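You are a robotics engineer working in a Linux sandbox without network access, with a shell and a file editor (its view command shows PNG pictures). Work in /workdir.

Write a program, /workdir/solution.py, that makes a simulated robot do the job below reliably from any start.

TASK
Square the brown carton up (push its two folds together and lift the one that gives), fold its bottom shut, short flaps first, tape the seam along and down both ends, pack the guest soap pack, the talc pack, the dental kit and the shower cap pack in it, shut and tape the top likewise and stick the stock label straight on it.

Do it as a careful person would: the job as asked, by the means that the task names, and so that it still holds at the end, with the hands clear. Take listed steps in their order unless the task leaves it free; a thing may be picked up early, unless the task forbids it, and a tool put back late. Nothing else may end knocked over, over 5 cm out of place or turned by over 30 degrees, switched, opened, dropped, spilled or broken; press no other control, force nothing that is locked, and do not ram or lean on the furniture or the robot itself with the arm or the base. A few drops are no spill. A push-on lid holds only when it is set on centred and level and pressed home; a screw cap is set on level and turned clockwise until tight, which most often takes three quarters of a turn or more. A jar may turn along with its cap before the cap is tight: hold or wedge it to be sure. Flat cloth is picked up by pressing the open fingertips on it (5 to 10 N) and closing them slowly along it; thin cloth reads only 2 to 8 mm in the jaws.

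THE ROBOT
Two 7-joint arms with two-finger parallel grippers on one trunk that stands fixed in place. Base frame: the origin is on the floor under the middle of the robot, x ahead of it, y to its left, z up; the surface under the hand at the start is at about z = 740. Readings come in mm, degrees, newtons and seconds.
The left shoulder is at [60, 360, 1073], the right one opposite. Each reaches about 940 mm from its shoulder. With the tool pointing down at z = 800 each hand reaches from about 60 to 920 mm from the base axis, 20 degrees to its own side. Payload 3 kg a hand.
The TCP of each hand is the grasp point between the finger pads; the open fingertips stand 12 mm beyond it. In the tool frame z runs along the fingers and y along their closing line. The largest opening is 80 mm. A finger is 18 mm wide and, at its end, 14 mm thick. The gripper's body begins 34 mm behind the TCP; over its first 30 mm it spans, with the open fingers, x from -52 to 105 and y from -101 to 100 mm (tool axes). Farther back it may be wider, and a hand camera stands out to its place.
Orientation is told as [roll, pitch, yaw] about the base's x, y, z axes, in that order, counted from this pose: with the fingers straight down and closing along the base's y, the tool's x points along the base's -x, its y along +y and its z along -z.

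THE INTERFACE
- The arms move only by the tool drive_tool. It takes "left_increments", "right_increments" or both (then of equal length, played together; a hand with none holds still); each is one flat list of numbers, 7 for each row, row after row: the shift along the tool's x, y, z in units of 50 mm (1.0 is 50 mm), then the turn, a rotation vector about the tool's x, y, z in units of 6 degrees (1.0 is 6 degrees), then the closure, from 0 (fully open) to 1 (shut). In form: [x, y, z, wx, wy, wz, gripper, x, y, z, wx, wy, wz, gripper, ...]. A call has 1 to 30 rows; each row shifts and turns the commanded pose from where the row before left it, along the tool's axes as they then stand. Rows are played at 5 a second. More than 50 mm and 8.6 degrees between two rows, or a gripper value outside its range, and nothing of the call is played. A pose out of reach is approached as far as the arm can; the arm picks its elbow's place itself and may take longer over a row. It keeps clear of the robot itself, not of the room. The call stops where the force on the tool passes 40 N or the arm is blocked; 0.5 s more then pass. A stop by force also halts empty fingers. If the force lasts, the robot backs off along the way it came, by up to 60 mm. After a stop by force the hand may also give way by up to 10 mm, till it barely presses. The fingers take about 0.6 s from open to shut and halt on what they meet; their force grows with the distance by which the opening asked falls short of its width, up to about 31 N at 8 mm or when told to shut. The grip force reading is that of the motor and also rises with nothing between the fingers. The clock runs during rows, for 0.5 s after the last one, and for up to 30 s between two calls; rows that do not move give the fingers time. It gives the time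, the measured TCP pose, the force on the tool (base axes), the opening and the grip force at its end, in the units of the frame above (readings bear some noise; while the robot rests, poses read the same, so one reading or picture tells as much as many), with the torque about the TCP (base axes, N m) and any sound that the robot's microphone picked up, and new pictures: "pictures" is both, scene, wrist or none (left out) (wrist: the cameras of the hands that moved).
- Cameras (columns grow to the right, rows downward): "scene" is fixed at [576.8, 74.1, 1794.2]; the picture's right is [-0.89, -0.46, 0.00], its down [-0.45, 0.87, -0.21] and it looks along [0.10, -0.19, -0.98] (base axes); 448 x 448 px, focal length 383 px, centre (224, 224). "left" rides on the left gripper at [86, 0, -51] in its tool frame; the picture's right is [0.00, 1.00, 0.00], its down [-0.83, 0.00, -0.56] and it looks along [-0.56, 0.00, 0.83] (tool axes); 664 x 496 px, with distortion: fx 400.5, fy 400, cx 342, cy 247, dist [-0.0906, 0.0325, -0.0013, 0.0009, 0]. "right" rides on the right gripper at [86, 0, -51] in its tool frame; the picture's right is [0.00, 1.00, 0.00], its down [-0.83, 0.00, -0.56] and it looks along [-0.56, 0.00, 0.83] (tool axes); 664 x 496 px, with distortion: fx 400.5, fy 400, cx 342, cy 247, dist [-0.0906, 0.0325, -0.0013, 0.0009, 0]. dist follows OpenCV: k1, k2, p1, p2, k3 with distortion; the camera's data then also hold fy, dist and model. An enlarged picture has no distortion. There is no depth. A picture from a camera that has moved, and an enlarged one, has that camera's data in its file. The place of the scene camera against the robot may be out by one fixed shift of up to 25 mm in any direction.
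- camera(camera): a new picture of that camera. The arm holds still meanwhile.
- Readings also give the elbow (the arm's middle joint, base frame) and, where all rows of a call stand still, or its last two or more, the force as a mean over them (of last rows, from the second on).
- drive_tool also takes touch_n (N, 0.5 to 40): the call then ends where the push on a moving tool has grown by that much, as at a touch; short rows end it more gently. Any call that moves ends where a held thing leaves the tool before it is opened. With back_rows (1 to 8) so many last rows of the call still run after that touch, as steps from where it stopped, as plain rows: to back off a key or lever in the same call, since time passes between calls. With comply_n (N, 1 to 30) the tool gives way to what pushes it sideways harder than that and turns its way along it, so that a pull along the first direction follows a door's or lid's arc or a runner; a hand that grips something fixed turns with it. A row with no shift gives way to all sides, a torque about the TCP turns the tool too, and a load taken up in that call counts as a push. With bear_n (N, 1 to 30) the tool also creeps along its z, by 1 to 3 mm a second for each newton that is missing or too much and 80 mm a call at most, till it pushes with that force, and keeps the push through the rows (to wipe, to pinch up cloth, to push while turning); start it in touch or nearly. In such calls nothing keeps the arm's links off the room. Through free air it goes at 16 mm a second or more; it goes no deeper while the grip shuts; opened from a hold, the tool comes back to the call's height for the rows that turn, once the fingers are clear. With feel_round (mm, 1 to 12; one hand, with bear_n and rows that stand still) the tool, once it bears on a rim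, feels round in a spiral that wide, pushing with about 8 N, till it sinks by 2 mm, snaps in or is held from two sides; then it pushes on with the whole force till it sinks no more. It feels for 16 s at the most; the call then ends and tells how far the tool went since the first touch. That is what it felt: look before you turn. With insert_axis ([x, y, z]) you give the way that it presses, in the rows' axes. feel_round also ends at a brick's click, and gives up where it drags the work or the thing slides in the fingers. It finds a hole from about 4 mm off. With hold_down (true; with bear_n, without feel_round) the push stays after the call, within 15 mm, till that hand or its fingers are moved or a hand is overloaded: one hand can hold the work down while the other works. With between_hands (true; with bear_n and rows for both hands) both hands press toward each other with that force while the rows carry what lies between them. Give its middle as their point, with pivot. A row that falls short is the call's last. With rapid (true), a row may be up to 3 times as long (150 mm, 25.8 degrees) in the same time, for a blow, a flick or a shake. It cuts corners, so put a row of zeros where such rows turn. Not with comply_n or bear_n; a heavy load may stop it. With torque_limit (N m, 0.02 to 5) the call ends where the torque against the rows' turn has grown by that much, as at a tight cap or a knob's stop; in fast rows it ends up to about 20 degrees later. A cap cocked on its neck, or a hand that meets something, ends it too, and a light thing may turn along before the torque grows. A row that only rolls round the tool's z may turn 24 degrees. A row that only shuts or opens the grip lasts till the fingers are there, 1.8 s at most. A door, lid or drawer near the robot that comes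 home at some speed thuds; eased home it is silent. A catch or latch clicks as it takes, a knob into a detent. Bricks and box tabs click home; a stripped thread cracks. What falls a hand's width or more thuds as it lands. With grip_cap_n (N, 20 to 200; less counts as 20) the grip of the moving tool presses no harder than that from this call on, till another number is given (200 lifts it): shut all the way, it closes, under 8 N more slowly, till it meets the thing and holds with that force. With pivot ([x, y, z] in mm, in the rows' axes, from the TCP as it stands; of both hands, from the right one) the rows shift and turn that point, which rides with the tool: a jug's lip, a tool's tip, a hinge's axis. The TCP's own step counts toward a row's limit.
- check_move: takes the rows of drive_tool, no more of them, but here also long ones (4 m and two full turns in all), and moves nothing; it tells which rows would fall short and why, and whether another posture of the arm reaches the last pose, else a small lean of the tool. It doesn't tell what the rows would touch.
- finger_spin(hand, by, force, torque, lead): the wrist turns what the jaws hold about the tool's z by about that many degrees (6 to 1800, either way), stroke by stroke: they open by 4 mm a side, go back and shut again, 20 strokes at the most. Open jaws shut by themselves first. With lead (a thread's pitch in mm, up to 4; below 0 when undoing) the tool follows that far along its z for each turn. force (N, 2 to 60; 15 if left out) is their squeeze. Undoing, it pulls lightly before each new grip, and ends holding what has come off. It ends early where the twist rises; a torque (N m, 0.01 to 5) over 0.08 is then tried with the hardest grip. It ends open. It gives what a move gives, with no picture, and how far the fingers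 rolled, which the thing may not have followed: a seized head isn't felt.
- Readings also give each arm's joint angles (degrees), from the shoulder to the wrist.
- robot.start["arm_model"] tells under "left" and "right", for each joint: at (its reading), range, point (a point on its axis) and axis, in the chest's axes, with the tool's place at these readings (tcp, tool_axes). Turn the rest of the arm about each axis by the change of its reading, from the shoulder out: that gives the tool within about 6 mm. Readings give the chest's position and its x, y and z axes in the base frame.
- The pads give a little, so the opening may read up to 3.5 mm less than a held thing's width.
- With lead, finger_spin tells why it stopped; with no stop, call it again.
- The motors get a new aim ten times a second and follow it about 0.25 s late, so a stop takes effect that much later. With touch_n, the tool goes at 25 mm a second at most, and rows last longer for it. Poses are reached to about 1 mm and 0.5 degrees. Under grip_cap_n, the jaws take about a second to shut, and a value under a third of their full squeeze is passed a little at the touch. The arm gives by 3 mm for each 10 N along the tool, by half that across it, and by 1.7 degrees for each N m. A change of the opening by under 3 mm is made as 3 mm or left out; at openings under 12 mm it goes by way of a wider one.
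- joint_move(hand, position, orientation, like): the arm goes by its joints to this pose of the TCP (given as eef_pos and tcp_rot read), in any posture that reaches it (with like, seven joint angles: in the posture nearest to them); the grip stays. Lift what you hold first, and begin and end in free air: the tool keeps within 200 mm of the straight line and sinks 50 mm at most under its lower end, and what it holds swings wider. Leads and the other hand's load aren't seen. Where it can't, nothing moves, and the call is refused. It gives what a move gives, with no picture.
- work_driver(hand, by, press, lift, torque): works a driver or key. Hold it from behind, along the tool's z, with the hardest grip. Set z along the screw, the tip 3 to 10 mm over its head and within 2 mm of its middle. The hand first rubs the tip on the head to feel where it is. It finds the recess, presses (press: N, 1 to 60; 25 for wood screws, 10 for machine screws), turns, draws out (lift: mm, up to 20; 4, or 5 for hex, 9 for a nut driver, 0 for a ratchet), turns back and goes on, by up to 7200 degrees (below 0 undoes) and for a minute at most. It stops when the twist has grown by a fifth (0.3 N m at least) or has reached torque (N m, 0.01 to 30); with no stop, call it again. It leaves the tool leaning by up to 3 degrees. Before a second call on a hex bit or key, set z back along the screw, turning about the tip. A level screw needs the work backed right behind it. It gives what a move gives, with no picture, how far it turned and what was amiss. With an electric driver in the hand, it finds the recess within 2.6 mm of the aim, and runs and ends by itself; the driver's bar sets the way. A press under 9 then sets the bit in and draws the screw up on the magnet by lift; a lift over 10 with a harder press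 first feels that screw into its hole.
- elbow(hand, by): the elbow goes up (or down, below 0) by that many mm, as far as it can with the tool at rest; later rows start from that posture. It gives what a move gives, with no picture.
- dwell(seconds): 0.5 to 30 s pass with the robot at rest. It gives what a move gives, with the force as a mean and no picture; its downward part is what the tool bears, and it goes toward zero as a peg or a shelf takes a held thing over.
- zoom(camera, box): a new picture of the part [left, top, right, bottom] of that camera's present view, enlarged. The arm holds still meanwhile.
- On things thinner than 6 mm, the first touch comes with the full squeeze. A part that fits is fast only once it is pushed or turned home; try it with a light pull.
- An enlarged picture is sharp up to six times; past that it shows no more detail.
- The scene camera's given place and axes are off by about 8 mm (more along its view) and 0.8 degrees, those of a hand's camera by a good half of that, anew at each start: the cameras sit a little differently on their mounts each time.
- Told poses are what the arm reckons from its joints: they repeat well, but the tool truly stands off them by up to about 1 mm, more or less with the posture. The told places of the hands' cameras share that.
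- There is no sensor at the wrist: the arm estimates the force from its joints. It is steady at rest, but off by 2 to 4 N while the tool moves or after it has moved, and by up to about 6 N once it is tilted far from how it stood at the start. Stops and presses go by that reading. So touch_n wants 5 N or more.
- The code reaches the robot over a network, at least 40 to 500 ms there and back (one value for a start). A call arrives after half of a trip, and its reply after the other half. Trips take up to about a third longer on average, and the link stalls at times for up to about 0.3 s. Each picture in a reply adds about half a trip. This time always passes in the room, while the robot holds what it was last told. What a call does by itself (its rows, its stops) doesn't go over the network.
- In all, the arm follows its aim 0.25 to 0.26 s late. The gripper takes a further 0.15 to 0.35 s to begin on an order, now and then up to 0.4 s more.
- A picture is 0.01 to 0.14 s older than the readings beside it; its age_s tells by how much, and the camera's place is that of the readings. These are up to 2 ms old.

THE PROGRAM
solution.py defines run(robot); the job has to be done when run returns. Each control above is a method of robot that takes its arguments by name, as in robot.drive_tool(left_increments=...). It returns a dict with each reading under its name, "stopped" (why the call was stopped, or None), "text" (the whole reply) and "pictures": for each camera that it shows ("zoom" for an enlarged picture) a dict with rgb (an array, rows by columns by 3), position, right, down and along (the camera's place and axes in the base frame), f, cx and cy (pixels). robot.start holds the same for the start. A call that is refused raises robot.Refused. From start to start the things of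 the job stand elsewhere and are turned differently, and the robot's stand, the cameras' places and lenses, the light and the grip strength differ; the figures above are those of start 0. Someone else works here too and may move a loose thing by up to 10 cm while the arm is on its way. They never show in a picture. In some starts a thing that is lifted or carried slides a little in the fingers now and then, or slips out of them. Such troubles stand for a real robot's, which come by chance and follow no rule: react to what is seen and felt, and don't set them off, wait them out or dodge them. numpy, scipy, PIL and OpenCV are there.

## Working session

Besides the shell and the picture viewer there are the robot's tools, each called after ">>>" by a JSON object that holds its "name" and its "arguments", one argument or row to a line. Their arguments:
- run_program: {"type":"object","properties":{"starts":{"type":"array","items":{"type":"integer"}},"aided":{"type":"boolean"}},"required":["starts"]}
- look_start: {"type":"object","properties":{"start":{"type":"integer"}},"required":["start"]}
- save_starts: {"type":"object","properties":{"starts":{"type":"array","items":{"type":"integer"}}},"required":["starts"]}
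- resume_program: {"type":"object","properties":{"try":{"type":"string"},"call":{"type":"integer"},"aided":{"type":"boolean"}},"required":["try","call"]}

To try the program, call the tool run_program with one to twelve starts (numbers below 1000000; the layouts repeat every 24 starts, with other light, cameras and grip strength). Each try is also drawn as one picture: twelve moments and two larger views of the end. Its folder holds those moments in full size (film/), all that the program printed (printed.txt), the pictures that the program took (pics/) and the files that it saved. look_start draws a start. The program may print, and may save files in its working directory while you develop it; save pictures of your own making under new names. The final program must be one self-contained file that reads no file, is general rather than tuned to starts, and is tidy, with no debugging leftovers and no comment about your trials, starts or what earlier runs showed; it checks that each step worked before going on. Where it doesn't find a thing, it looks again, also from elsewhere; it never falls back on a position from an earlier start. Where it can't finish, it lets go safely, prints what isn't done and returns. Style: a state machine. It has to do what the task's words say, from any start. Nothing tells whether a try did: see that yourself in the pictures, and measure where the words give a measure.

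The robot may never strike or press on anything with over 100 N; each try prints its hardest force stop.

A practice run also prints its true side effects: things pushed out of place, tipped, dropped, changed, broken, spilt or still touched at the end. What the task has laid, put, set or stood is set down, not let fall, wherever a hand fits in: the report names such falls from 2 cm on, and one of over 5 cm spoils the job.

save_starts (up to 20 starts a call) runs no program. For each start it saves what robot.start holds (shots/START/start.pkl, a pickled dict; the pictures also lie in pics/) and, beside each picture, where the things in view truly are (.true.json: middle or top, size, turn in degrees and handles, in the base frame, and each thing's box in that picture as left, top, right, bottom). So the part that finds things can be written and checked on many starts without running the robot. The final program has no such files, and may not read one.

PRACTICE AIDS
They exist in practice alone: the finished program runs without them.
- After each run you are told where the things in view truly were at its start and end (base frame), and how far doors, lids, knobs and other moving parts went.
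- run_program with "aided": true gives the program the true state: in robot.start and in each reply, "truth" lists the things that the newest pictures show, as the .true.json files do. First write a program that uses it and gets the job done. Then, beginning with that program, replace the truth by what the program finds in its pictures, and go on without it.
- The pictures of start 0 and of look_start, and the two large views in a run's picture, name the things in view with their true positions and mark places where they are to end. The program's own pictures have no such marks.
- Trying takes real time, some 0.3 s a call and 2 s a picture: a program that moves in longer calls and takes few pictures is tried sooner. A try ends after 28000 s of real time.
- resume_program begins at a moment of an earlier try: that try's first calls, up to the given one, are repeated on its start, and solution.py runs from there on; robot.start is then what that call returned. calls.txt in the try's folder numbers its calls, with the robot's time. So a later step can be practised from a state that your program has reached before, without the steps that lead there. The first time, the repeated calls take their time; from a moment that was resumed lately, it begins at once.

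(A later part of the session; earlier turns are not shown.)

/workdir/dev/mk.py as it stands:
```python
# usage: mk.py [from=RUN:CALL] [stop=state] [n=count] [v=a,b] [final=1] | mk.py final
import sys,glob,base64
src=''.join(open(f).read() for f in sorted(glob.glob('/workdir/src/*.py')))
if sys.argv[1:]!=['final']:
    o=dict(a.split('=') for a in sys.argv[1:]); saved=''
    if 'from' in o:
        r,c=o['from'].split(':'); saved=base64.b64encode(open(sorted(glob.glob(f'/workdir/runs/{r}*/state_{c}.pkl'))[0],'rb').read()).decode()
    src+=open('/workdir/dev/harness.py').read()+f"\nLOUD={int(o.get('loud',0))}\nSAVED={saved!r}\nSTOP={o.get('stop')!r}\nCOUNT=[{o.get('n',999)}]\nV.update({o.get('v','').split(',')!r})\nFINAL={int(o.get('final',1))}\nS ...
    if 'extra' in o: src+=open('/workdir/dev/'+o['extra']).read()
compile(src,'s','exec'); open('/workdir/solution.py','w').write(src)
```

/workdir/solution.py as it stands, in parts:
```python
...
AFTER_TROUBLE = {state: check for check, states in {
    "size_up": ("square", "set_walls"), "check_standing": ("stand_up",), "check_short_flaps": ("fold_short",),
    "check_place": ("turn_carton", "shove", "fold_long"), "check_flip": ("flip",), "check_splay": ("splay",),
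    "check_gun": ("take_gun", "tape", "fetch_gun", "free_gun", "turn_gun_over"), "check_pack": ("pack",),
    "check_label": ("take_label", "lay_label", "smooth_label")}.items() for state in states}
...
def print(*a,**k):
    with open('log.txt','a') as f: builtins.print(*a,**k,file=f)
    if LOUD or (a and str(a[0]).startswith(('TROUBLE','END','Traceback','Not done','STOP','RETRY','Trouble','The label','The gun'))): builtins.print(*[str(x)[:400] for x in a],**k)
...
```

>>> {"name": "resume_program", "arguments": {
  "try": "106_start126",
  "call": 162
}}

```text
start 126: the program ran to its end; ended at 447 s after 44 calls; force stops 0; side effects: none; picture: runs/109_start126/film.png
truly, at the start (base frame, mm): brown carton middle [594.0, -94.0, 742.0], turned -78.0 degrees; guest soap pack middle [638.0, 109.0, 756.0], turned 29.0 degrees; brown carton inside top [551.0, -104.0, 818.0], turned -78.0 degrees; talc pack middle [518.0, 127.0, 757.0], turned -121.0 degrees; dental kit middle [556.0, 240.0, 754.0], turned -16.0 degrees; shower cap pack middle [693.0, 293.0, 754.0], turned 89.0 degrees; stock label middle [818.0, 93.0, 815.0], turned -61.0 degrees; brown carton back bottom flap middle [538.0, -259.0, 751.0], turned to 0.0 degrees (shut 90.0, open 0.0); brown carton front bottom flap middle [508.0, -113.0, 742.0], turned to 0.0 degrees (shut 90.0, open 0.0); brown carton left bottom flap middle [504.0, -78.0, 748.0], turned to 0.0 degrees (shut 90.0, open 0.0); brown carton back wall middle [625.0, -241.0, 751.0], turned to 178.0 degrees (shut 90.0, open 0.0); brown carton left wall middle [587.0, -60.0, 748.0], turned to 2.0 degrees (shut 90.0, open 0.0); brown carton back top flap middle [712.0, -223.0, 751.0], turned to 0.0 degrees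 (shut 90.0, open 0.0); brown carton front top flap middle [681.0, -76.0, 742.0], turned to 0.0 degrees (shut 90.0, open 0.0); brown carton left top flap middle [670.0, -43.0, 748.0], turned to 0.0 degrees (shut 90.0, open 0.0); label feeder middle [840.0, 106.0, 777.0], turned -61.0 degrees
truly, at the end (base frame, mm): brown carton middle [592.0, -120.0, 866.0], turned 165.0 degrees; guest soap pack middle [825.0, 281.0, 756.0], turned 0.0 degrees; brown carton inside top [572.0, -194.0, 911.0], turned 165.0 degrees; talc pack middle [545.0, 360.0, 757.0], turned -120.0 degrees; dental kit middle [556.0, 240.0, 754.0], turned -16.0 degrees; shower cap pack middle [693.0, 293.0, 754.0], turned 89.0 degrees; stock label middle [818.0, 93.0, 815.0], turned -61.0 degrees; brown carton front bottom flap middle [584.0, -149.0, 940.0], turned to 53.1 degrees (shut 90.0, open 0.0); blue tape gun middle [699.0, -498.0, 769.0], turned 5.0 degrees; brown carton back wall middle [549.0, -268.0, 866.0], turned to 91.1 degrees (shut 90.0, open 0.0); brown carton back bottom flap middle [557.0, -238.0, 940.0], turned to 53.2 degrees (shut 90.0, open 0.0); brown carton left bottom flap middle [642.0, -212.0, 915.0], turned to 87.9 degrees (shut 90.0, open 0.0); brown carton right bottom flap middle [499.0, -175.0, 915.0], turned to 87.9 degrees (shut 90.0, open 0.0); brown carton left wall middle [678.0, -223.0, 866.0], turned to 88.9 degrees (shut 90.0, open 0.0); brown carton back top flap middle [550.0, -267.0, 778.0], turned to 0.9 degrees (shut 90.0, open 0.0); brown carton left top flap middle [676.0, -222.0, 782.0], turned to 3.6 degrees (shut 90.0, open 0.0)
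truly, parts that move: brown carton back bottom flap turns from 90 (shut) to 0 (open) degrees: 0 at the start, 0 to 90.2 on the way, 53.2 at the end; brown carton front bottom flap turns from 90 (shut) to 0 (open) degrees: 0 at the start, -0.2 to 90.3 on the way, 53.1 at the end; brown carton left bottom flap turns from 90 (shut) to 0 (open) degrees: 0 at the start, 0 to 141.4 on the way, 87.9 at the end; brown carton back wall turns from 90 (shut) to 0 (open) degrees: 178 at the start, 45 to 178 on the way, 91.1 at the end; brown carton left wall turns from 90 (shut) to 0 (open) degrees: 2 at the start, 2 to 135 on the way, 88.9 at the end; brown carton back top flap turns from 90 (shut) to 0 (open) degrees: 0 at the start, 0 to 1.2 on the way, 0.9 at the end; brown carton front top flap turns from 90 (shut) to 0 (open) degrees: 0 at the start, 0 to 1.1 on the way, 0.8 at the end; brown carton left top flap turns from 90 (shut) to 0 (open) degrees: 0 at the start, 0 to 3.6 on the way, 3.6 at the end
STOP at check_tape 205
END 205 446.4
```

```bash
cd /workdir; cat runs/109_start126/log.txt | grep -v ' L p=' | cut -c1-260
```

```text
[free_gun 162]

    #182 R p=[ 912. -182.  922.] e=[-0.  -0.8 -2.1] F=[-1.2  0.2 -0.7] o=80.0  
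    #183 R p=[ 912. -181.  875.] e=[-0.  -0.2  0.3] F=[-2.8  0.4  0.1] o=80.0  
    #184 R p=[ 912. -181.  836.] e=[ 0.4 -0.   0.9] F=[-2.1  0.1 -0.1] o=80.0  the right forearm leant on something, up to 6 N
    #185 R p=[ 912. -181.  835.] e=[-0.1  0.5  0.4] F=[-1.7  0.5 -0.3] o=54.1  the right forearm leant on something, up to 5 N
    #187 R p=[ 639. -536.  827.] e=[ 1.9 -1.3  1.1] F=[ 2.1  0.1 -6. ] o=54.0  
    #188 R p=[ 639. -537.  827.] e=[ 2.3 -1.7  0.7] F=[ 1.  -0.1 -3.5] o=80.0  
    #189 R p=[ 604. -578.  871.] e=[ 2.2 -1.4  1.1] F=[ 1.   0.4 -2.6] o=80.0  
    #190 R p=[ 604. -578. 1031.] e=[-0.2 -0.1  0.9] F=[-0.7 -1.1 -2.6] o=80.0  [check_gun 190]  gun [ 602. -500.] -27 s=0.78  gun [ 603. -500.] -27 s=0.77[fetch_gun 194][check_gun 203]  gun [ 702. -499.] 5 s=0.82STOP at check_tape 205
END 205 446.4
W=0 B[. . . .] T[. . . .] 
```

```bash
cd /workdir; python3 dev/mk.py final; awk 'length>120{print FILENAME": "FNR": "length}' solution.py; wc -l solution.py; grep -n "rake_gun\|free_gun\|tip_gun\|beside_carton" solution.py; grep -n "open(\|pickle\|truth" solution.py; python3 -c "
import importlib.util as u; s=u.spec_from_file_location('s','solution.py'); m=u.module_from_spec(s); s.loader.exec_module(m)
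import re; src=open('solution.py').read()
print([n for n in set(re.findall(r'return \"([a-z_]+)\"',src))|set(m.AFTER_TROUBLE)|set(m.AFTER_TROUBLE.values()) if not hasattr(m.Job,n)])"; cp solution.py dev/final_d.py; cp -r src dev/src_w17b
```

```text
1963 solution.py
752:def beside_carton(point, carton):
939:        aside = on_table(*beside_carton(foot[:3, 3], carton), yaw_of(foot))
988:    "check_gun": ("take_gun", "tape", "fetch_gun", "free_gun", "turn_gun_over"), "check_pack": ("pack",),
1774:            return "free_gun"
1779:            return "free_gun"
1787:            return "free_gun"
1803:            return "free_gun"
1818:    def free_gun(self):
1830:            self.rake_gun(apply(gun, drum(33.5, -10 if upturned else 10, 34, 50)))
1832:            self.tip_gun(*steps)
1834:            self.rake_gun(find_roll(views, table.front), bear_n=9)
1839:    def tip_gun(self, way):
1849:    def rake_gun(self, points, **bearing):
1860:        spots = [beside_carton(roll, self.carton_box()),
['done']
```

>>> {"name": "run_program", "arguments": {
  "starts": [136,137,139,140,141,142,143,144,145,146,147,148]
}}

```text
start 136: the program ran to its end; ended at 1012 s after 424 calls; force stops 0; side effects: none; picture: runs/110_start136/film.png
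truly, at the start (base frame, mm): brown carton middle [479.0, -172.0, 742.0], turned -107.0 degrees; guest soap pack middle [416.0, 75.0, 756.0], turned 44.0 degrees; brown carton inside top [437.0, -159.0, 818.0], turned -107.0 degrees; talc pack middle [543.0, 147.0, 757.0], turned -74.0 degrees; dental kit middle [680.0, -105.0, 754.0], turned -57.0 degrees; shower cap pack middle [638.0, 232.0, 754.0], turned 30.0 degrees; stock label middle [648.0, 53.0, 815.0], turned -84.0 degrees; brown carton back top flap middle [520.0, -341.0, 751.0], turned to 0.0 degrees (shut 90.0, open 0.0); brown carton back wall middle [435.0, -315.0, 751.0], turned to 178.0 degrees (shut 90.0, open 0.0); brown carton front top flap middle [564.0, -198.0, 742.0], turned to 0.0 degrees (shut 90.0, open 0.0); brown carton left top flap middle [571.0, -164.0, 748.0], turned to 0.0 degrees (shut 90.0, open 0.0); brown carton left wall middle [490.0, -138.0, 748.0], turned to 2.0 degrees (shut 90.0, open 0.0); brown carton back bottom flap middle [350.0, -289.0, 751.0], turned to 0.0 degrees (shut 90.0, open 0.0); brown carton front bottom flap middle [394.0, -146.0, 742.0], turned to 0.0 degrees (shut 90.0, open 0.0); brown carton left bottom flap middle [409.0, -113.0, 748.0], turned to 0.0 degrees (shut 90.0, open 0.0); label feeder middle [674.0, 55.0, 777.0], turned -84.0 degrees
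truly, at the end (base frame, mm): brown carton middle [569.0, -333.0, 792.0], turned -173.0 degrees; stock label middle [557.0, -220.0, 845.0], turned -84.0 degrees; brown carton front top flap middle [565.0, -295.0, 843.0], turned to 90.1 degrees (shut 90.0, open 0.0); brown carton back top flap middle [553.0, -219.0, 843.0], turned to 90.2 degrees (shut 90.0, open 0.0); brown carton back wall middle [549.0, -181.0, 792.0], turned to 91.0 degrees (shut 90.0, open 0.0); brown carton left top flap middle [632.0, -249.0, 839.0], turned to 89.9 degrees (shut 90.0, open 0.0); brown carton right top flap middle [486.0, -265.0, 839.0], turned to 89.9 degrees (shut 90.0, open 0.0); blue tape gun middle [549.0, -593.0, 769.0], turned 9.0 degrees; label feeder middle [674.0, 55.0, 777.0], turned -84.0 degrees; brown carton left wall middle [670.0, -244.0, 792.0], turned to 89.0 degrees (shut 90.0, open 0.0); brown carton right wall middle [448.0, -270.0, 792.0], turned to 89.0 degrees (shut 90.0, open 0.0); brown carton front bottom flap middle [565.0, -295.0, 742.0], turned to 90.0 degrees (shut 90.0, open 0.0); brown carton back bottom flap middle [553.0, -219.0, 742.0], turned to 90.0 degrees (shut 90.0, open 0.0); leaflet middle [878.0, -312.0, 873.0], turned -81.0 degrees
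truly, parts that move: brown carton back top flap turns from 90 (shut) to 0 (open) degrees: 0 at the start, -74.4 to 90.3 on the way, 90.2 at the end; brown carton back wall turns from 90 (shut) to 0 (open) degrees: 178 at the start, 45 to 178 on the way, 91 at the end; brown carton front top flap turns from 90 (shut) to 0 (open) degrees: 0 at the start, -74.4 to 90.3 on the way, 90.1 at the end; brown carton left top flap turns from 90 (shut) to 0 (open) degrees: 0 at the start, -75.9 to 138.7 on the way, 89.9 at the end; brown carton left wall turns from 90 (shut) to 0 (open) degrees: 2 at the start, 2 to 135 on the way, 89 at the end; brown carton back bottom flap turns from 90 (shut) to 0 (open) degrees: 0 at the start, 0 to 90.3 on the way, 90 at the end; brown carton front bottom flap turns from 90 (shut) to 0 (open) degrees: 0 at the start, -0.1 to 90.3 on the way, 90 at the end; brown carton left bottom flap turns from 90 (shut) to 0 (open) degrees: 0 at the start, 0 to 142.2 on the way, 89.7 at the end

start 137: the program ran to its end; ended at 917 s after 427 calls; force stops 0; side effects: none; picture: runs/110_start137/film.png
truly, at the start (base frame, mm): brown carton middle [720.0, -225.0, 742.0], turned -90.0 degrees; guest soap pack middle [572.0, -44.0, 756.0], turned -19.0 degrees; brown carton inside top [675.0, -225.0, 818.0], turned -90.0 degrees; talc pack middle [729.0, 181.0, 757.0], turned -66.0 degrees; dental kit middle [731.0, 20.0, 754.0], turned 164.0 degrees; shower cap pack middle [583.0, 140.0, 754.0], turned -134.0 degrees; stock label middle [845.0, 0.0, 815.0], turned -90.0 degrees; brown carton front bottom flap middle [631.0, -225.0, 742.0], turned to 0.0 degrees (shut 90.0, open 0.0); brown carton left bottom flap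 middle [635.0, -190.0, 748.0], turned to 0.0 degrees (shut 90.0, open 0.0); brown carton back bottom flap middle [631.0, -375.0, 751.0], turned to 0.0 degrees (shut 90.0, open 0.0); brown carton left wall middle [720.0, -190.0, 748.0], turned to 2.0 degrees (shut 90.0, open 0.0); brown carton back wall middle [720.0, -375.0, 751.0], turned to 178.0 degrees (shut 90.0, open 0.0); label feeder middle [871.0, 0.0, 777.0], turned -90.0 degrees; brown carton left top flap middle [805.0, -190.0, 748.0], turned to 0.0 degrees (shut 90.0, open 0.0); brown carton front top flap middle [809.0, -225.0, 742.0], turned to 0.0 degrees (shut 90.0, open 0.0); brown carton back top flap middle [809.0, -375.0, 751.0], turned to 0.0 degrees (shut 90.0, open 0.0)
truly, at the end (base frame, mm): brown carton middle [645.0, -227.0, 792.0], turned -175.0 degrees; stock label middle [638.0, -115.0, 845.0], turned -85.0 degrees; brown carton back top flap middle [632.0, -112.0, 843.0], turned to 90.2 degrees (shut 90.0, open 0.0); brown carton front top flap middle [641.0, -189.0, 843.0], turned to 90.2 degrees (shut 90.0, open 0.0); brown carton back wall middle [629.0, -74.0, 792.0], turned to 91.1 degrees (shut 90.0, open 0.0); brown carton left top flap middle [710.0, -145.0, 839.0], turned to 89.9 degrees (shut 90.0, open 0.0); brown carton right top flap middle [563.0, -156.0, 839.0], turned to 89.9 degrees (shut 90.0, open 0.0); brown carton left wall middle [748.0, -141.0, 792.0], turned to 88.9 degrees (shut 90.0, open 0.0); brown carton right wall middle [525.0, -160.0, 792.0], turned to 88.9 degrees (shut 90.0, open 0.0); brown carton back bottom flap middle [632.0, -112.0, 742.0], turned to 90.0 degrees (shut 90.0, open 0.0); brown carton front bottom flap middle [641.0, -189.0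, 742.0], turned to 90.0 degrees (shut 90.0, open 0.0); label feeder middle [871.0, 0.0, 777.0], turned -90.0 degrees; blue tape gun middle [744.0, -638.0, 769.0], turned 9.0 degrees
truly, parts that move: brown carton front bottom flap turns from 90 (shut) to 0 (open) degrees: 0 at the start, -0.1 to 90.3 on the way, 90 at the end; brown carton left bottom flap turns from 90 (shut) to 0 (open) degrees: 0 at the start, 0 to 143.6 on the way, 89.7 at the end; brown carton back bottom flap turns from 90 (shut) to 0 (open) degrees: 0 at the start, 0 to 90.3 on the way, 90 at the end; brown carton left wall turns from 90 (shut) to 0 (open) degrees: 2 at the start, 2 to 135 on the way, 88.9 at the end; brown carton back wall turns from 90 (shut) to 0 (open) degrees: 178 at the start, 45 to 178 on the way, 91.1 at the end; brown carton left top flap turns from 90 (shut) to 0 (open) degrees: 0 at the start, -75.6 to 138.7 on the way, 89.9 at the end; brown carton front top flap turns from 90 (shut) to 0 (open) degrees: 0 at the start, -74.1 to 90.3 on the way, 90.2 at the end; brown carton back top flap turns from 90 (shut) to 0 (open) degrees: 0 at the start, -75.1 to 90.3 on the way, 90.2 at the end

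start 139: the program ran to its end; ended at 1020 s after 423 calls; force stops 0; side effects: none; picture: runs/110_start139/film.png
truly, at the start (base frame, mm): brown carton middle [545.0, -194.0, 742.0], turned -71.0 degrees; guest soap pack middle [622.0, -1.0, 756.0], turned 99.0 degrees; brown carton inside top [503.0, -209.0, 818.0], turned -71.0 degrees; talc pack middle [735.0, 226.0, 757.0], turned 133.0 degrees; dental kit middle [596.0, 188.0, 754.0], turned -63.0 degrees; shower cap pack middle [482.0, 180.0, 754.0], turned 100.0 degrees; stock label middle [754.0, 28.0, 815.0], turned -81.0 degrees; brown carton back wall middle [595.0, -335.0, 751.0], turned to 178.0 degrees (shut 90.0, open 0.0); brown carton back bottom flap middle [511.0, -365.0, 751.0], turned to 0.0 degrees (shut 90.0, open 0.0); brown carton back top flap middle [679.0, -306.0, 751.0], turned to 0.0 degrees (shut 90.0, open 0.0); brown carton front bottom flap middle [461.0, -223.0, 742.0], turned to 0.0 degrees (shut 90.0, open 0.0); brown carton left wall middle [534.0, -161.0, 748.0], turned to 2.0 degrees (shut 90.0, open 0.0); brown carton left bottom flap middle [453.0, -189.0, 748.0], turned to 0.0 degrees (shut 90.0, open 0.0); brown carton front top flap middle [629.0, -165.0, 742.0], turned to 0.0 degrees (shut 90.0, open 0.0); brown carton left top flap middle [614.0, -133.0, 748.0], turned to 0.0 degrees (shut 90.0, open 0.0); blue tape gun middle [704.0, -529.0, 769.0], turned 3.0 degrees
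truly, at the end (base frame, mm): brown carton middle [571.0, -273.0, 792.0], turned -169.0 degrees; stock label middle [557.0, -161.0, 845.0], turned -79.0 degrees; brown carton front top flap middle [563.0, -236.0, 843.0], turned to 90.1 degrees (shut 90.0, open 0.0); brown carton back top flap middle [547.0, -160.0, 843.0], turned to 90.2 degrees (shut 90.0, open 0.0); brown carton back wall middle [539.0, -123.0, 792.0], turned to 90.8 degrees (shut 90.0, open 0.0); brown carton left top flap middle [627.0, -184.0, 839.0], turned to 89.9 degrees (shut 90.0, open 0.0); brown carton right top flap middle [483.0, -212.0, 839.0], turned to 89.9 degrees (shut 90.0, open 0.0); blue tape gun middle [710.0, -530.0, 769.0], turned 3.0 degrees; brown carton left wall middle [665.0, -176.0, 792.0], turned to 89.2 degrees (shut 90.0, open 0.0); brown carton right wall middle [445.0, -219.0, 792.0], turned to 89.2 degrees (shut 90.0, open 0.0); brown carton front bottom flap middle [563.0, -236.0, 742.0], turned to 90.0 degrees (shut 90.0, open 0.0); brown carton back bottom flap middle [547.0, -160.0, 742.0], turned to 90.0 degrees (shut 90.0, open 0.0); label feeder middle [780.0, 32.0, 777.0], turned -81.0 degrees
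truly, parts that move: brown carton back wall turns from 90 (shut) to 0 (open) degrees: 178 at the start, 45 to 178 on the way, 90.8 at the end; brown carton back bottom flap turns from 90 (shut) to 0 (open) degrees: 0 at the start, 0 to 90.3 on the way, 90 at the end; brown carton back top flap turns from 90 (shut) to 0 (open) degrees: 0 at the start, -74.7 to 90.3 on the way, 90.2 at the end; brown carton front bottom flap turns from 90 (shut) to 0 (open) degrees: 0 at the start, -0.1 to 90.3 on the way, 90 at the end; brown carton left wall turns from 90 (shut) to 0 (open) degrees: 2 at the start, 2 to 135 on the way, 89.2 at the end; brown carton left bottom flap turns from 90 (shut) to 0 (open) degrees: 0 at the start, 0 to 145.3 on the way, 89.7 at the end; brown carton front top flap turns from 90 (shut) to 0 (open) degrees: 0 at the start, -73.8 to 90.3 on the way, 90.1 at the end; brown carton left top flap turns from 90 (shut) to 0 (open) degrees: 0 at the start, -75.9 to 138.7 on the way, 89.9 at the end

start 140: the program ran to its end; ended at 951 s after 437 calls; force stops 0; side effects: none; picture: runs/110_start140/film.png
truly, at the start (base frame, mm): brown carton middle [690.0, -149.0, 742.0], turned -117.0 degrees; guest soap pack middle [507.0, 98.0, 756.0], turned -127.0 degrees; brown carton inside top [650.0, -128.0, 818.0], turned -117.0 degrees; talc pack middle [501.0, -32.0, 757.0], turned -139.0 degrees; dental kit middle [759.0, 226.0, 754.0], turned -10.0 degrees; shower cap pack middle [574.0, 252.0, 754.0], turned 63.0 degrees; stock label middle [729.0, 99.0, 815.0], turned -108.0 degrees; brown carton back bottom flap middle [542.0, -241.0, 751.0], turned to 0.0 degrees (shut 90.0, open 0.0); brown carton front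 bottom flap middle [611.0, -108.0, 742.0], turned to 0.0 degrees (shut 90.0, open 0.0); brown carton back wall middle [621.0, -282.0, 751.0], turned to 178.0 degrees (shut 90.0, open 0.0); brown carton left bottom flap middle [630.0, -79.0, 748.0], turned to 0.0 degrees (shut 90.0, open 0.0); brown carton left wall middle [706.0, -117.0, 748.0], turned to 2.0 degrees (shut 90.0, open 0.0); brown carton back top flap middle [700.0, -323.0, 751.0], turned to 0.0 degrees (shut 90.0, open 0.0); brown carton front top flap middle [769.0, -189.0, 742.0], turned to 0.0 degrees (shut 90.0, open 0.0); brown carton left top flap middle [781.0, -156.0, 748.0], turned to 0.0 degrees (shut 90.0, open 0.0); label feeder middle [754.0, 91.0, 777.0], turned -108.0 degrees
truly, at the end (base frame, mm): brown carton middle [617.0, -272.0, 792.0], turned -178.0 degrees; stock label middle [618.0, -160.0, 845.0], turned -87.0 degrees; brown carton front top flap middle [616.0, -234.0, 843.0], turned to 90.2 degrees (shut 90.0, open 0.0); brown carton back top flap middle [612.0, -157.0, 843.0], turned to 90.2 degrees (shut 90.0, open 0.0); brown carton back wall middle [611.0, -119.0, 792.0], turned to 90.9 degrees (shut 90.0, open 0.0); brown carton left top flap middle [688.0, -194.0, 839.0], turned to 89.9 degrees (shut 90.0, open 0.0); brown carton right top flap middle [540.0, -197.0, 839.0], turned to 89.9 degrees (shut 90.0, open 0.0); blue tape gun middle [658.0, -541.0, 769.0], turned 8.0 degrees; label feeder middle [754.0, 91.0, 777.0], turned -108.0 degrees; brown carton left wall middle [726.0, -192.0, 792.0], turned to 89.1 degrees (shut 90.0, open 0.0); brown carton right wall middle [502.0, -199.0, 792.0], turned to 89.1 degrees (shut 90.0, open 0.0); brown carton front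 bottom flap middle [616.0, -234.0, 742.0], turned to 90.0 degrees (shut 90.0, open 0.0); brown carton back bottom flap middle [612.0, -157.0, 742.0], turned to 90.0 degrees (shut 90.0, open 0.0)
truly, parts that move: brown carton back bottom flap turns from 90 (shut) to 0 (open) degrees: 0 at the start, 0 to 90.3 on the way, 90 at the end; brown carton front bottom flap turns from 90 (shut) to 0 (open) degrees: 0 at the start, 0 to 90.3 on the way, 90 at the end; brown carton back wall turns from 90 (shut) to 0 (open) degrees: 178 at the start, 45 to 178 on the way, 90.9 at the end; brown carton left bottom flap turns from 90 (shut) to 0 (open) degrees: 0 at the start, 0 to 143.2 on the way, 89.7 at the end; brown carton left wall turns from 90 (shut) to 0 (open) degrees: 2 at the start, 2 to 135 on the way, 89.1 at the end; brown carton back top flap turns from 90 (shut) to 0 (open) degrees: 0 at the start, -75.7 to 90.3 on the way, 90.2 at the end; brown carton front top flap turns from 90 (shut) to 0 (open) degrees: 0 at the start, -74 to 90.3 on the way, 90.2 at the end; brown carton left top flap turns from 90 (shut) to 0 (open) degrees: 0 at the start, -75.9 to 138.7 on the way, 89.9 at the end

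start 141: the program ran to its end; ended at 948 s after 442 calls; force stops 0; side effects: none; picture: runs/110_start141/film.png
truly, at the start (base frame, mm): brown carton middle [648.0, -271.0, 742.0], turned -92.0 degrees; guest soap pack middle [769.0, -43.0, 756.0], turned -90.0 degrees; brown carton inside top [603.0, -269.0, 818.0], turned -92.0 degrees; talc pack middle [607.0, -4.0, 757.0], turned -115.0 degrees; dental kit middle [686.0, -65.0, 754.0], turned -86.0 degrees; shower cap pack middle [582.0, 106.0, 754.0], turned 55.0 degrees; stock label middle [871.0, -49.0, 815.0], turned -109.0 degrees; brown carton back bottom flap middle [553.0, -417.0, 751.0], turned to 0.0 degrees (shut 90.0, open 0.0); brown carton front bottom flap middle [559.0, -267.0, 742.0], turned to 0.0 degrees (shut 90.0, open 0.0); brown carton left bottom flap middle [564.0, -232.0, 748.0], turned to 0.0 degrees (shut 90.0, open 0.0); brown carton back wall middle [642.0, -420.0, 751.0], turned to 178.0 degrees (shut 90.0, open 0.0); brown carton left wall middle [649.0, -236.0, 748.0], turned to 2.0 degrees (shut 90.0, open 0.0); brown carton back top flap middle [730.0, -424.0, 751.0], turned to 0.0 degrees (shut 90.0, open 0.0); brown carton front top flap middle [736.0, -274.0, 742.0], turned to 0.0 degrees (shut 90.0, open 0.0); brown carton left top flap middle [734.0, -239.0, 748.0], turned to 0.0 degrees (shut 90.0, open 0.0)
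truly, at the end (base frame, mm): brown carton middle [636.0, -235.0, 792.0], turned -178.0 degrees; stock label middle [629.0, -125.0, 845.0], turned -88.0 degrees; brown carton front top flap middle [635.0, -197.0, 843.0], turned to 90.2 degrees (shut 90.0, open 0.0); brown carton back top flap middle [631.0, -120.0, 843.0], turned to 90.2 degrees (shut 90.0, open 0.0); brown carton back wall middle [630.0, -82.0, 792.0], turned to 90.4 degrees (shut 90.0, open 0.0); brown carton left top flap middle [707.0, -156.0, 839.0], turned to 89.9 degrees (shut 90.0, open 0.0); brown carton right top flap middle [559.0, -161.0, 839.0], turned to 89.9 degrees (shut 90.0, open 0.0); brown carton left wall middle [745.0, -155.0, 792.0], turned to 89.6 degrees (shut 90.0, open 0.0); brown carton right wall middle [521.0, -162.0, 792.0], turned to 89.6 degrees (shut 90.0, open 0.0); brown carton front bottom flap middle [635.0, -197.0, 742.0], turned to 90.0 degrees (shut 90.0, open 0.0); brown carton back bottom flap middle [631.0, -120.0, 742.0], turned to 90.0 degrees (shut 90.0, open 0.0); label feeder middle [895.0, -57.0, 777.0], turned -109.0 degrees
truly, parts that move: brown carton back bottom flap turns from 90 (shut) to 0 (open) degrees: 0 at the start, 0 to 90.3 on the way, 90 at the end; brown carton front bottom flap turns from 90 (shut) to 0 (open) degrees: 0 at the start, 0 to 90.3 on the way, 90 at the end; brown carton left bottom flap turns from 90 (shut) to 0 (open) degrees: 0 at the start, 0 to 142.3 on the way, 89.7 at the end; brown carton back wall turns from 90 (shut) to 0 (open) degrees: 178 at the start, 45 to 178 on the way, 90.4 at the end; brown carton left wall turns from 90 (shut) to 0 (open) degrees: 2 at the start, 2 to 135 on the way, 89.6 at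 the end; brown carton back top flap turns from 90 (shut) to 0 (open) degrees: 0 at the start, -75.4 to 90.3 on the way, 90.2 at the end; brown carton front top flap turns from 90 (shut) to 0 (open) degrees: 0 at the start, -74 to 90.3 on the way, 90.2 at the end; brown carton left top flap turns from 90 (shut) to 0 (open) degrees: 0 at the start, -75.4 to 138.6 on the way, 89.9 at the end

start 142: the program ran to its end; ended at 1021 s after 450 calls; force stops 0; side effects: none; picture: runs/110_start142/film.png
truly, at the start (base frame, mm): brown carton middle [670.0, -75.0, 742.0], turned -90.0 degrees; guest soap pack middle [564.0, 201.0, 756.0], turned -179.0 degrees; brown carton inside top [625.0, -75.0, 818.0], turned -90.0 degrees; talc pack middle [767.0, 280.0, 757.0], turned -146.0 degrees; dental kit middle [708.0, 109.0, 754.0], turned 79.0 degrees; shower cap pack middle [610.0, 302.0, 754.0], turned 86.0 degrees; stock label middle [795.0, 150.0, 815.0], turned -90.0 degrees; brown carton back wall middle [670.0, -225.0, 751.0], turned to 178.0 degrees (shut 90.0, open 0.0); brown carton back bottom flap middle [581.0, -225.0, 751.0], turned to 0.0 degrees (shut 90.0, open 0.0); brown carton left wall middle [670.0, -40.0, 748.0], turned to 2.0 degrees (shut 90.0, open 0.0); brown carton back top flap middle [759.0, -225.0, 751.0], turned to 0.0 degrees (shut 90.0, open 0.0); brown carton front bottom flap middle [581.0, -75.0, 742.0], turned to 0.0 degrees (shut 90.0, open 0.0); brown carton left bottom flap middle [585.0, -40.0, 748.0], turned to 0.0 degrees (shut 90.0, open 0.0); brown carton front top flap middle [759.0, -75.0, 742.0], turned to 0.0 degrees (shut 90.0, open 0.0); brown carton left top flap middle [755.0, -40.0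, 748.0], turned to 0.0 degrees (shut 90.0, open 0.0); blue tape gun middle [684.0, -486.0, 769.0], turned 10.0 degrees
truly, at the end (base frame, mm): brown carton middle [618.0, -223.0, 792.0], turned -178.0 degrees; stock label middle [620.0, -112.0, 845.0], turned -88.0 degrees; brown carton back top flap middle [612.0, -108.0, 843.0], turned to 90.2 degrees (shut 90.0, open 0.0); brown carton front top flap middle [617.0, -185.0, 843.0], turned to 90.1 degrees (shut 90.0, open 0.0); brown carton back wall middle [611.0, -70.0, 792.0], turned to 91.0 degrees (shut 90.0, open 0.0); brown carton left top flap middle [688.0, -145.0, 839.0], turned to 89.9 degrees (shut 90.0, open 0.0); brown carton right top flap middle [541.0, -148.0, 839.0], turned to 89.9 degrees (shut 90.0, open 0.0); blue tape gun middle [691.0, -485.0, 769.0], turned 9.0 degrees; brown carton left wall middle [726.0, -143.0, 792.0], turned to 89.0 degrees (shut 90.0, open 0.0); brown carton right wall middle [503.0, -150.0, 792.0], turned to 89.0 degrees (shut 90.0, open 0.0); brown carton back bottom flap middle [612.0, -108.0, 742.0], turned to 90.0 degrees (shut 90.0, open 0.0); brown carton front bottom flap middle [617.0, -185.0, 742.0], turned to 90.0 degrees (shut 90.0, open 0.0); label feeder middle [821.0, 150.0, 777.0], turned -90.0 degrees
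truly, parts that move: brown carton back wall turns from 90 (shut) to 0 (open) degrees: 178 at the start, 45 to 178 on the way, 91 at the end; brown carton back bottom flap turns from 90 (shut) to 0 (open) degrees: 0 at the start, 0 to 90.3 on the way, 90 at the end; brown carton left wall turns from 90 (shut) to 0 (open) degrees: 2 at the start, 2 to 135 on the way, 89 at the end; brown carton back top flap turns from 90 (shut) to 0 (open) degrees: 0 at the start, -75 to 90.3 on the way, 90.2 at the end; brown carton front bottom flap turns from 90 (shut) to 0 (open) degrees: 0 at the start, -0.2 to 90.3 on the way, 90 at the end; brown carton left bottom flap turns from 90 (shut) to 0 (open) degrees: 0 at the start, 0 to 143.8 on the way, 89.7 at the end; brown carton front top flap turns from 90 (shut) to 0 (open) degrees: 0 at the start, -73.8 to 90.3 on the way, 90.1 at the end; brown carton left top flap turns from 90 (shut) to 0 (open) degrees: 0 at the start, -75.2 to 138.6 on the way, 89.9 at the end

start 143: the program ran to its end; ended at 896 s after 422 calls; force stops 0; side effects: none; picture: runs/110_start143/film.png
truly, at the start (base frame, mm): brown carton middle [720.0, -125.0, 742.0], turned -90.0 degrees; guest soap pack middle [731.0, 327.0, 756.0], turned -89.0 degrees; brown carton inside top [675.0, -125.0, 818.0], turned -90.0 degrees; talc pack middle [596.0, 298.0, 757.0], turned -111.0 degrees; dental kit middle [747.0, 103.0, 754.0], turned 120.0 degrees; shower cap pack middle [646.0, 192.0, 754.0], turned 102.0 degrees; stock label middle [845.0, 100.0, 815.0], turned -90.0 degrees; brown carton back bottom flap middle [631.0, -275.0, 751.0], turned to 0.0 degrees (shut 90.0, open 0.0); brown carton back wall middle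 [720.0, -275.0, 751.0], turned to 178.0 degrees (shut 90.0, open 0.0); brown carton front bottom flap middle [631.0, -125.0, 742.0], turned to 0.0 degrees (shut 90.0, open 0.0); brown carton left bottom flap middle [635.0, -90.0, 748.0], turned to 0.0 degrees (shut 90.0, open 0.0); brown carton back top flap middle [809.0, -275.0, 751.0], turned to 0.0 degrees (shut 90.0, open 0.0); brown carton left wall middle [720.0, -90.0, 748.0], turned to 2.0 degrees (shut 90.0, open 0.0); brown carton front top flap middle [809.0, -125.0, 742.0], turned to 0.0 degrees (shut 90.0, open 0.0); brown carton left top flap middle [805.0, -90.0, 748.0], turned to 0.0 degrees (shut 90.0, open 0.0); blue tape gun middle [734.0, -536.0, 769.0], turned 10.0 degrees
truly, at the end (base frame, mm): brown carton middle [648.0, -221.0, 792.0], turned -180.0 degrees; stock label middle [650.0, -107.0, 845.0], turned -91.0 degrees; brown carton back top flap middle [645.0, -106.0, 843.0], turned to 90.2 degrees (shut 90.0, open 0.0); brown carton front top flap middle [648.0, -183.0, 843.0], turned to 90.2 degrees (shut 90.0, open 0.0); brown carton back wall middle [645.0, -68.0, 792.0], turned to 90.9 degrees (shut 90.0, open 0.0); brown carton left top flap middle [720.0, -145.0, 839.0], turned to 89.9 degrees (shut 90.0, open 0.0); brown carton right top flap middle [573.0, -144.0, 839.0], turned to 89.9 degrees (shut 90.0, open 0.0); brown carton left wall middle [758.0, -144.0, 792.0], turned to 89.1 degrees (shut 90.0, open 0.0); brown carton right wall middle [535.0, -145.0, 792.0], turned to 89.1 degrees (shut 90.0, open 0.0); brown carton back bottom flap middle [645.0, -106.0, 742.0], turned to 90.0 degrees (shut 90.0, open 0.0); brown carton front bottom flap middle [648.0, -183.0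, 742.0], turned to 90.0 degrees (shut 90.0, open 0.0); label feeder middle [871.0, 100.0, 777.0], turned -90.0 degrees; blue tape gun middle [739.0, -536.0, 769.0], turned 9.0 degrees
truly, parts that move: brown carton back bottom flap turns from 90 (shut) to 0 (open) degrees: 0 at the start, 0 to 90.3 on the way, 90 at the end; brown carton back wall turns from 90 (shut) to 0 (open) degrees: 178 at the start, 45 to 178 on the way, 90.9 at the end; brown carton front bottom flap turns from 90 (shut) to 0 (open) degrees: 0 at the start, -0.1 to 90.3 on the way, 90 at the end; brown carton left bottom flap turns from 90 (shut) to 0 (open) degrees: 0 at the start, 0 to 144 on the way, 89.7 at the end; brown carton back top flap turns from 90 (shut) to 0 (open) degrees: 0 at the start, -74 to 90.3 on the way, 90.2 at the end; brown carton left wall turns from 90 (shut) to 0 (open) degrees: 2 at the start, 2 to 135 on the way, 89.1 at the end; brown carton front top flap turns from 90 (shut) to 0 (open) degrees: 0 at the start, -74.6 to 90.3 on the way, 90.2 at the end; brown carton left top flap turns from 90 (shut) to 0 (open) degrees: 0 at the start, -75.5 to 138.7 on the way, 89.9 at the end

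start 144: the program ran to its end; ended at 939 s after 419 calls; force stops 0; side effects: none; picture: runs/110_start144/film.png
truly, at the start (base frame, mm): guest soap pack middle [600.0, 36.0, 756.0], turned -112.0 degrees; brown carton inside top [692.0, -217.0, 818.0], turned -87.0 degrees; talc pack middle [702.0, 232.0, 757.0], turned 49.0 degrees; dental kit middle [717.0, -20.0, 754.0], turned -122.0 degrees; shower cap pack middle [586.0, 151.0, 754.0], turned 29.0 degrees; stock label middle [843.0, 124.0, 815.0], turned -56.0 degrees; brown carton back bottom flap middle [656.0, -370.0, 751.0], turned to 0.0 degrees (shut 90.0, open 0.0); brown carton back wall middle [745.0, -364.0, 751.0], turned to 178.0 degrees (shut 90.0, open 0.0); brown carton front bottom flap middle [647.0, -220.0, 742.0], turned to 0.0 degrees (shut 90.0, open 0.0); label feeder middle [865.0, 139.0, 777.0], turned -56.0 degrees; brown carton left bottom flap middle [649.0, -185.0, 748.0], turned to 0.0 degrees (shut 90.0, open 0.0); brown carton left wall middle [734.0, -180.0, 748.0], turned to 2.0 degrees (shut 90.0, open 0.0); brown carton back top flap middle [834.0, -359.0, 751.0], turned to 0.0 degrees (shut 90.0, open 0.0); blue tape gun middle [739.0, -598.0, 769.0], turned -2.0 degrees; brown carton front top flap middle [825.0, -209.0, 742.0], turned to 0.0 degrees (shut 90.0, open 0.0); brown carton left top flap middle [819.0, -175.0, 748.0], turned to 0.0 degrees (shut 90.0, open 0.0)
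truly, at the end (base frame, mm): brown carton middle [647.0, -223.0, 792.0], turned -179.0 degrees; stock label middle [641.0, -112.0, 845.0], turned -90.0 degrees; brown carton back top flap middle [643.0, -108.0, 843.0], turned to 90.2 degrees (shut 90.0, open 0.0); brown carton front top flap middle [647.0, -185.0, 843.0], turned to 90.2 degrees (shut 90.0, open 0.0); brown carton back wall middle [643.0, -69.0, 792.0], turned to 91.0 degrees (shut 90.0, open 0.0); brown carton left top flap middle [719.0, -146.0, 839.0], turned to 89.9 degrees (shut 90.0, open 0.0); brown carton right top flap middle [571.0, -146.0, 839.0], turned to 89.9 degrees (shut 90.0, open 0.0); brown carton left wall middle [757.0, -145.0, 792.0], turned to 89.0 degrees (shut 90.0, open 0.0); brown carton right wall middle [533.0, -147.0, 792.0], turned to 89.0 degrees (shut 90.0, open 0.0); brown carton back bottom flap middle [643.0, -108.0, 742.0], turned to 90.0 degrees (shut 90.0, open 0.0); brown carton front bottom flap middle [647.0, -185.0, 742.0], turned to 90.0 degrees (shut 90.0, open 0.0); label feeder middle [865.0, 139.0, 777.0], turned -56.0 degrees; blue tape gun middle [748.0, -602.0, 769.0], turned -3.0 degrees
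truly, parts that move: brown carton back bottom flap turns from 90 (shut) to 0 (open) degrees: 0 at the start, 0 to 90.3 on the way, 90 at the end; brown carton back wall turns from 90 (shut) to 0 (open) degrees: 178 at the start, 45 to 178 on the way, 91 at the end; brown carton front bottom flap turns from 90 (shut) to 0 (open) degrees: 0 at the start, -0.1 to 90.3 on the way, 90 at the end; brown carton left bottom flap turns from 90 (shut) to 0 (open) degrees: 0 at the start, 0 to 143.8 on the way, 89.7 at the end; brown carton left wall turns from 90 (shut) to 0 (open) degrees: 2 at the start, 2 to 135 on the way, 89 at the end; brown carton back top flap turns from 90 (shut) to 0 (open) degrees: 0 at the start, -75.2 to 90.3 on the way, 90.2 at the end; brown carton front top flap turns from 90 (shut) to 0 (open) degrees: 0 at the start, -73.6 to 90.3 on the way, 90.2 at the end; brown carton left top flap turns from 90 (shut) to 0 (open) degrees: 0 at the start, -75.7 to 138.6 on the way, 89.9 at the end

start 145: the program ran to its end; ended at 904 s after 418 calls; force stops 0; side effects: none; picture: runs/110_start145/film.png
truly, at the start (base frame, mm): brown carton middle [696.0, -190.0, 742.0], turned -93.0 degrees; guest soap pack middle [490.0, 92.0, 756.0], turned 52.0 degrees; brown carton inside top [651.0, -188.0, 818.0], turned -93.0 degrees; talc pack middle [725.0, 215.0, 757.0], turned 79.0 degrees; dental kit middle [612.0, -33.0, 754.0], turned -179.0 degrees; shower cap pack middle [544.0, 216.0, 754.0], turned -146.0 degrees; stock label middle [745.0, 50.0, 815.0], turned -90.0 degrees; brown carton back bottom flap middle [600.0, -336.0, 751.0], turned to 0.0 degrees (shut 90.0, open 0.0); brown carton back wall middle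 [689.0, -340.0, 751.0], turned to 178.0 degrees (shut 90.0, open 0.0); brown carton front bottom flap middle [607.0, -186.0, 742.0], turned to 0.0 degrees (shut 90.0, open 0.0); brown carton left bottom flap middle [613.0, -151.0, 748.0], turned to 0.0 degrees (shut 90.0, open 0.0); brown carton back top flap middle [777.0, -344.0, 751.0], turned to 0.0 degrees (shut 90.0, open 0.0); brown carton left wall middle [697.0, -155.0, 748.0], turned to 2.0 degrees (shut 90.0, open 0.0); brown carton front top flap middle [784.0, -194.0, 742.0], turned to 0.0 degrees (shut 90.0, open 0.0); blue tape gun middle [634.0, -586.0, 769.0], turned 10.0 degrees; brown carton left top flap middle [782.0, -159.0, 748.0], turned to 0.0 degrees (shut 90.0, open 0.0)
truly, at the end (base frame, mm): brown carton middle [584.0, -224.0, 792.0], turned -168.0 degrees; stock label middle [555.0, -115.0, 845.0], turned -78.0 degrees; brown carton front top flap middle [576.0, -186.0, 843.0], turned to 90.2 degrees (shut 90.0, open 0.0); brown carton back top flap middle [558.0, -111.0, 843.0], turned to 90.2 degrees (shut 90.0, open 0.0); brown carton back wall middle [550.0, -74.0, 792.0], turned to 91.0 degrees (shut 90.0, open 0.0); brown carton left top flap middle [639.0, -134.0, 839.0], turned to 89.9 degrees (shut 90.0, open 0.0); brown carton right top flap middle [495.0, -164.0, 839.0], turned to 89.9 degrees (shut 90.0, open 0.0); brown carton left wall middle [676.0, -125.0, 792.0], turned to 89.0 degrees (shut 90.0, open 0.0); brown carton right wall middle [458.0, -172.0, 792.0], turned to 89.0 degrees (shut 90.0, open 0.0); brown carton front bottom flap middle [576.0, -186.0, 742.0], turned to 90.0 degrees (shut 90.0, open 0.0); brown carton back bottom flap middle [558.0, -111.0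, 742.0], turned to 90.0 degrees (shut 90.0, open 0.0); label feeder middle [771.0, 50.0, 777.0], turned -90.0 degrees; blue tape gun middle [642.0, -587.0, 769.0], turned 9.0 degrees; leaflet middle [989.0, -270.0, 873.0], turned -90.0 degrees
truly, parts that move: brown carton back bottom flap turns from 90 (shut) to 0 (open) degrees: 0 at the start, 0 to 90.3 on the way, 90 at the end; brown carton back wall turns from 90 (shut) to 0 (open) degrees: 178 at the start, 45 to 178 on the way, 91 at the end; brown carton front bottom flap turns from 90 (shut) to 0 (open) degrees: 0 at the start, 0 to 90.3 on the way, 90 at the end; brown carton left bottom flap turns from 90 (shut) to 0 (open) degrees: 0 at the start, 0 to 143.6 on the way, 89.7 at the end; brown carton back top flap turns from 90 (shut) to 0 (open) degrees: 0 at the start, -76.4 to 90.3 on the way, 90.2 at the end; brown carton left wall turns from 90 (shut) to 0 (open) degrees: 2 at the start, 2 to 135 on the way, 89 at the end; brown carton front top flap turns from 90 (shut) to 0 (open) degrees: 0 at the start, -72.8 to 90.3 on the way, 90.2 at the end; brown carton left top flap turns from 90 (shut) to 0 (open) degrees: 0 at the start, -75.3 to 138.8 on the way, 89.9 at the end

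start 146: the program ran to its end; ended at 1216 s after 577 calls; force stops 0; side effects: none; picture: runs/110_start146/film.png
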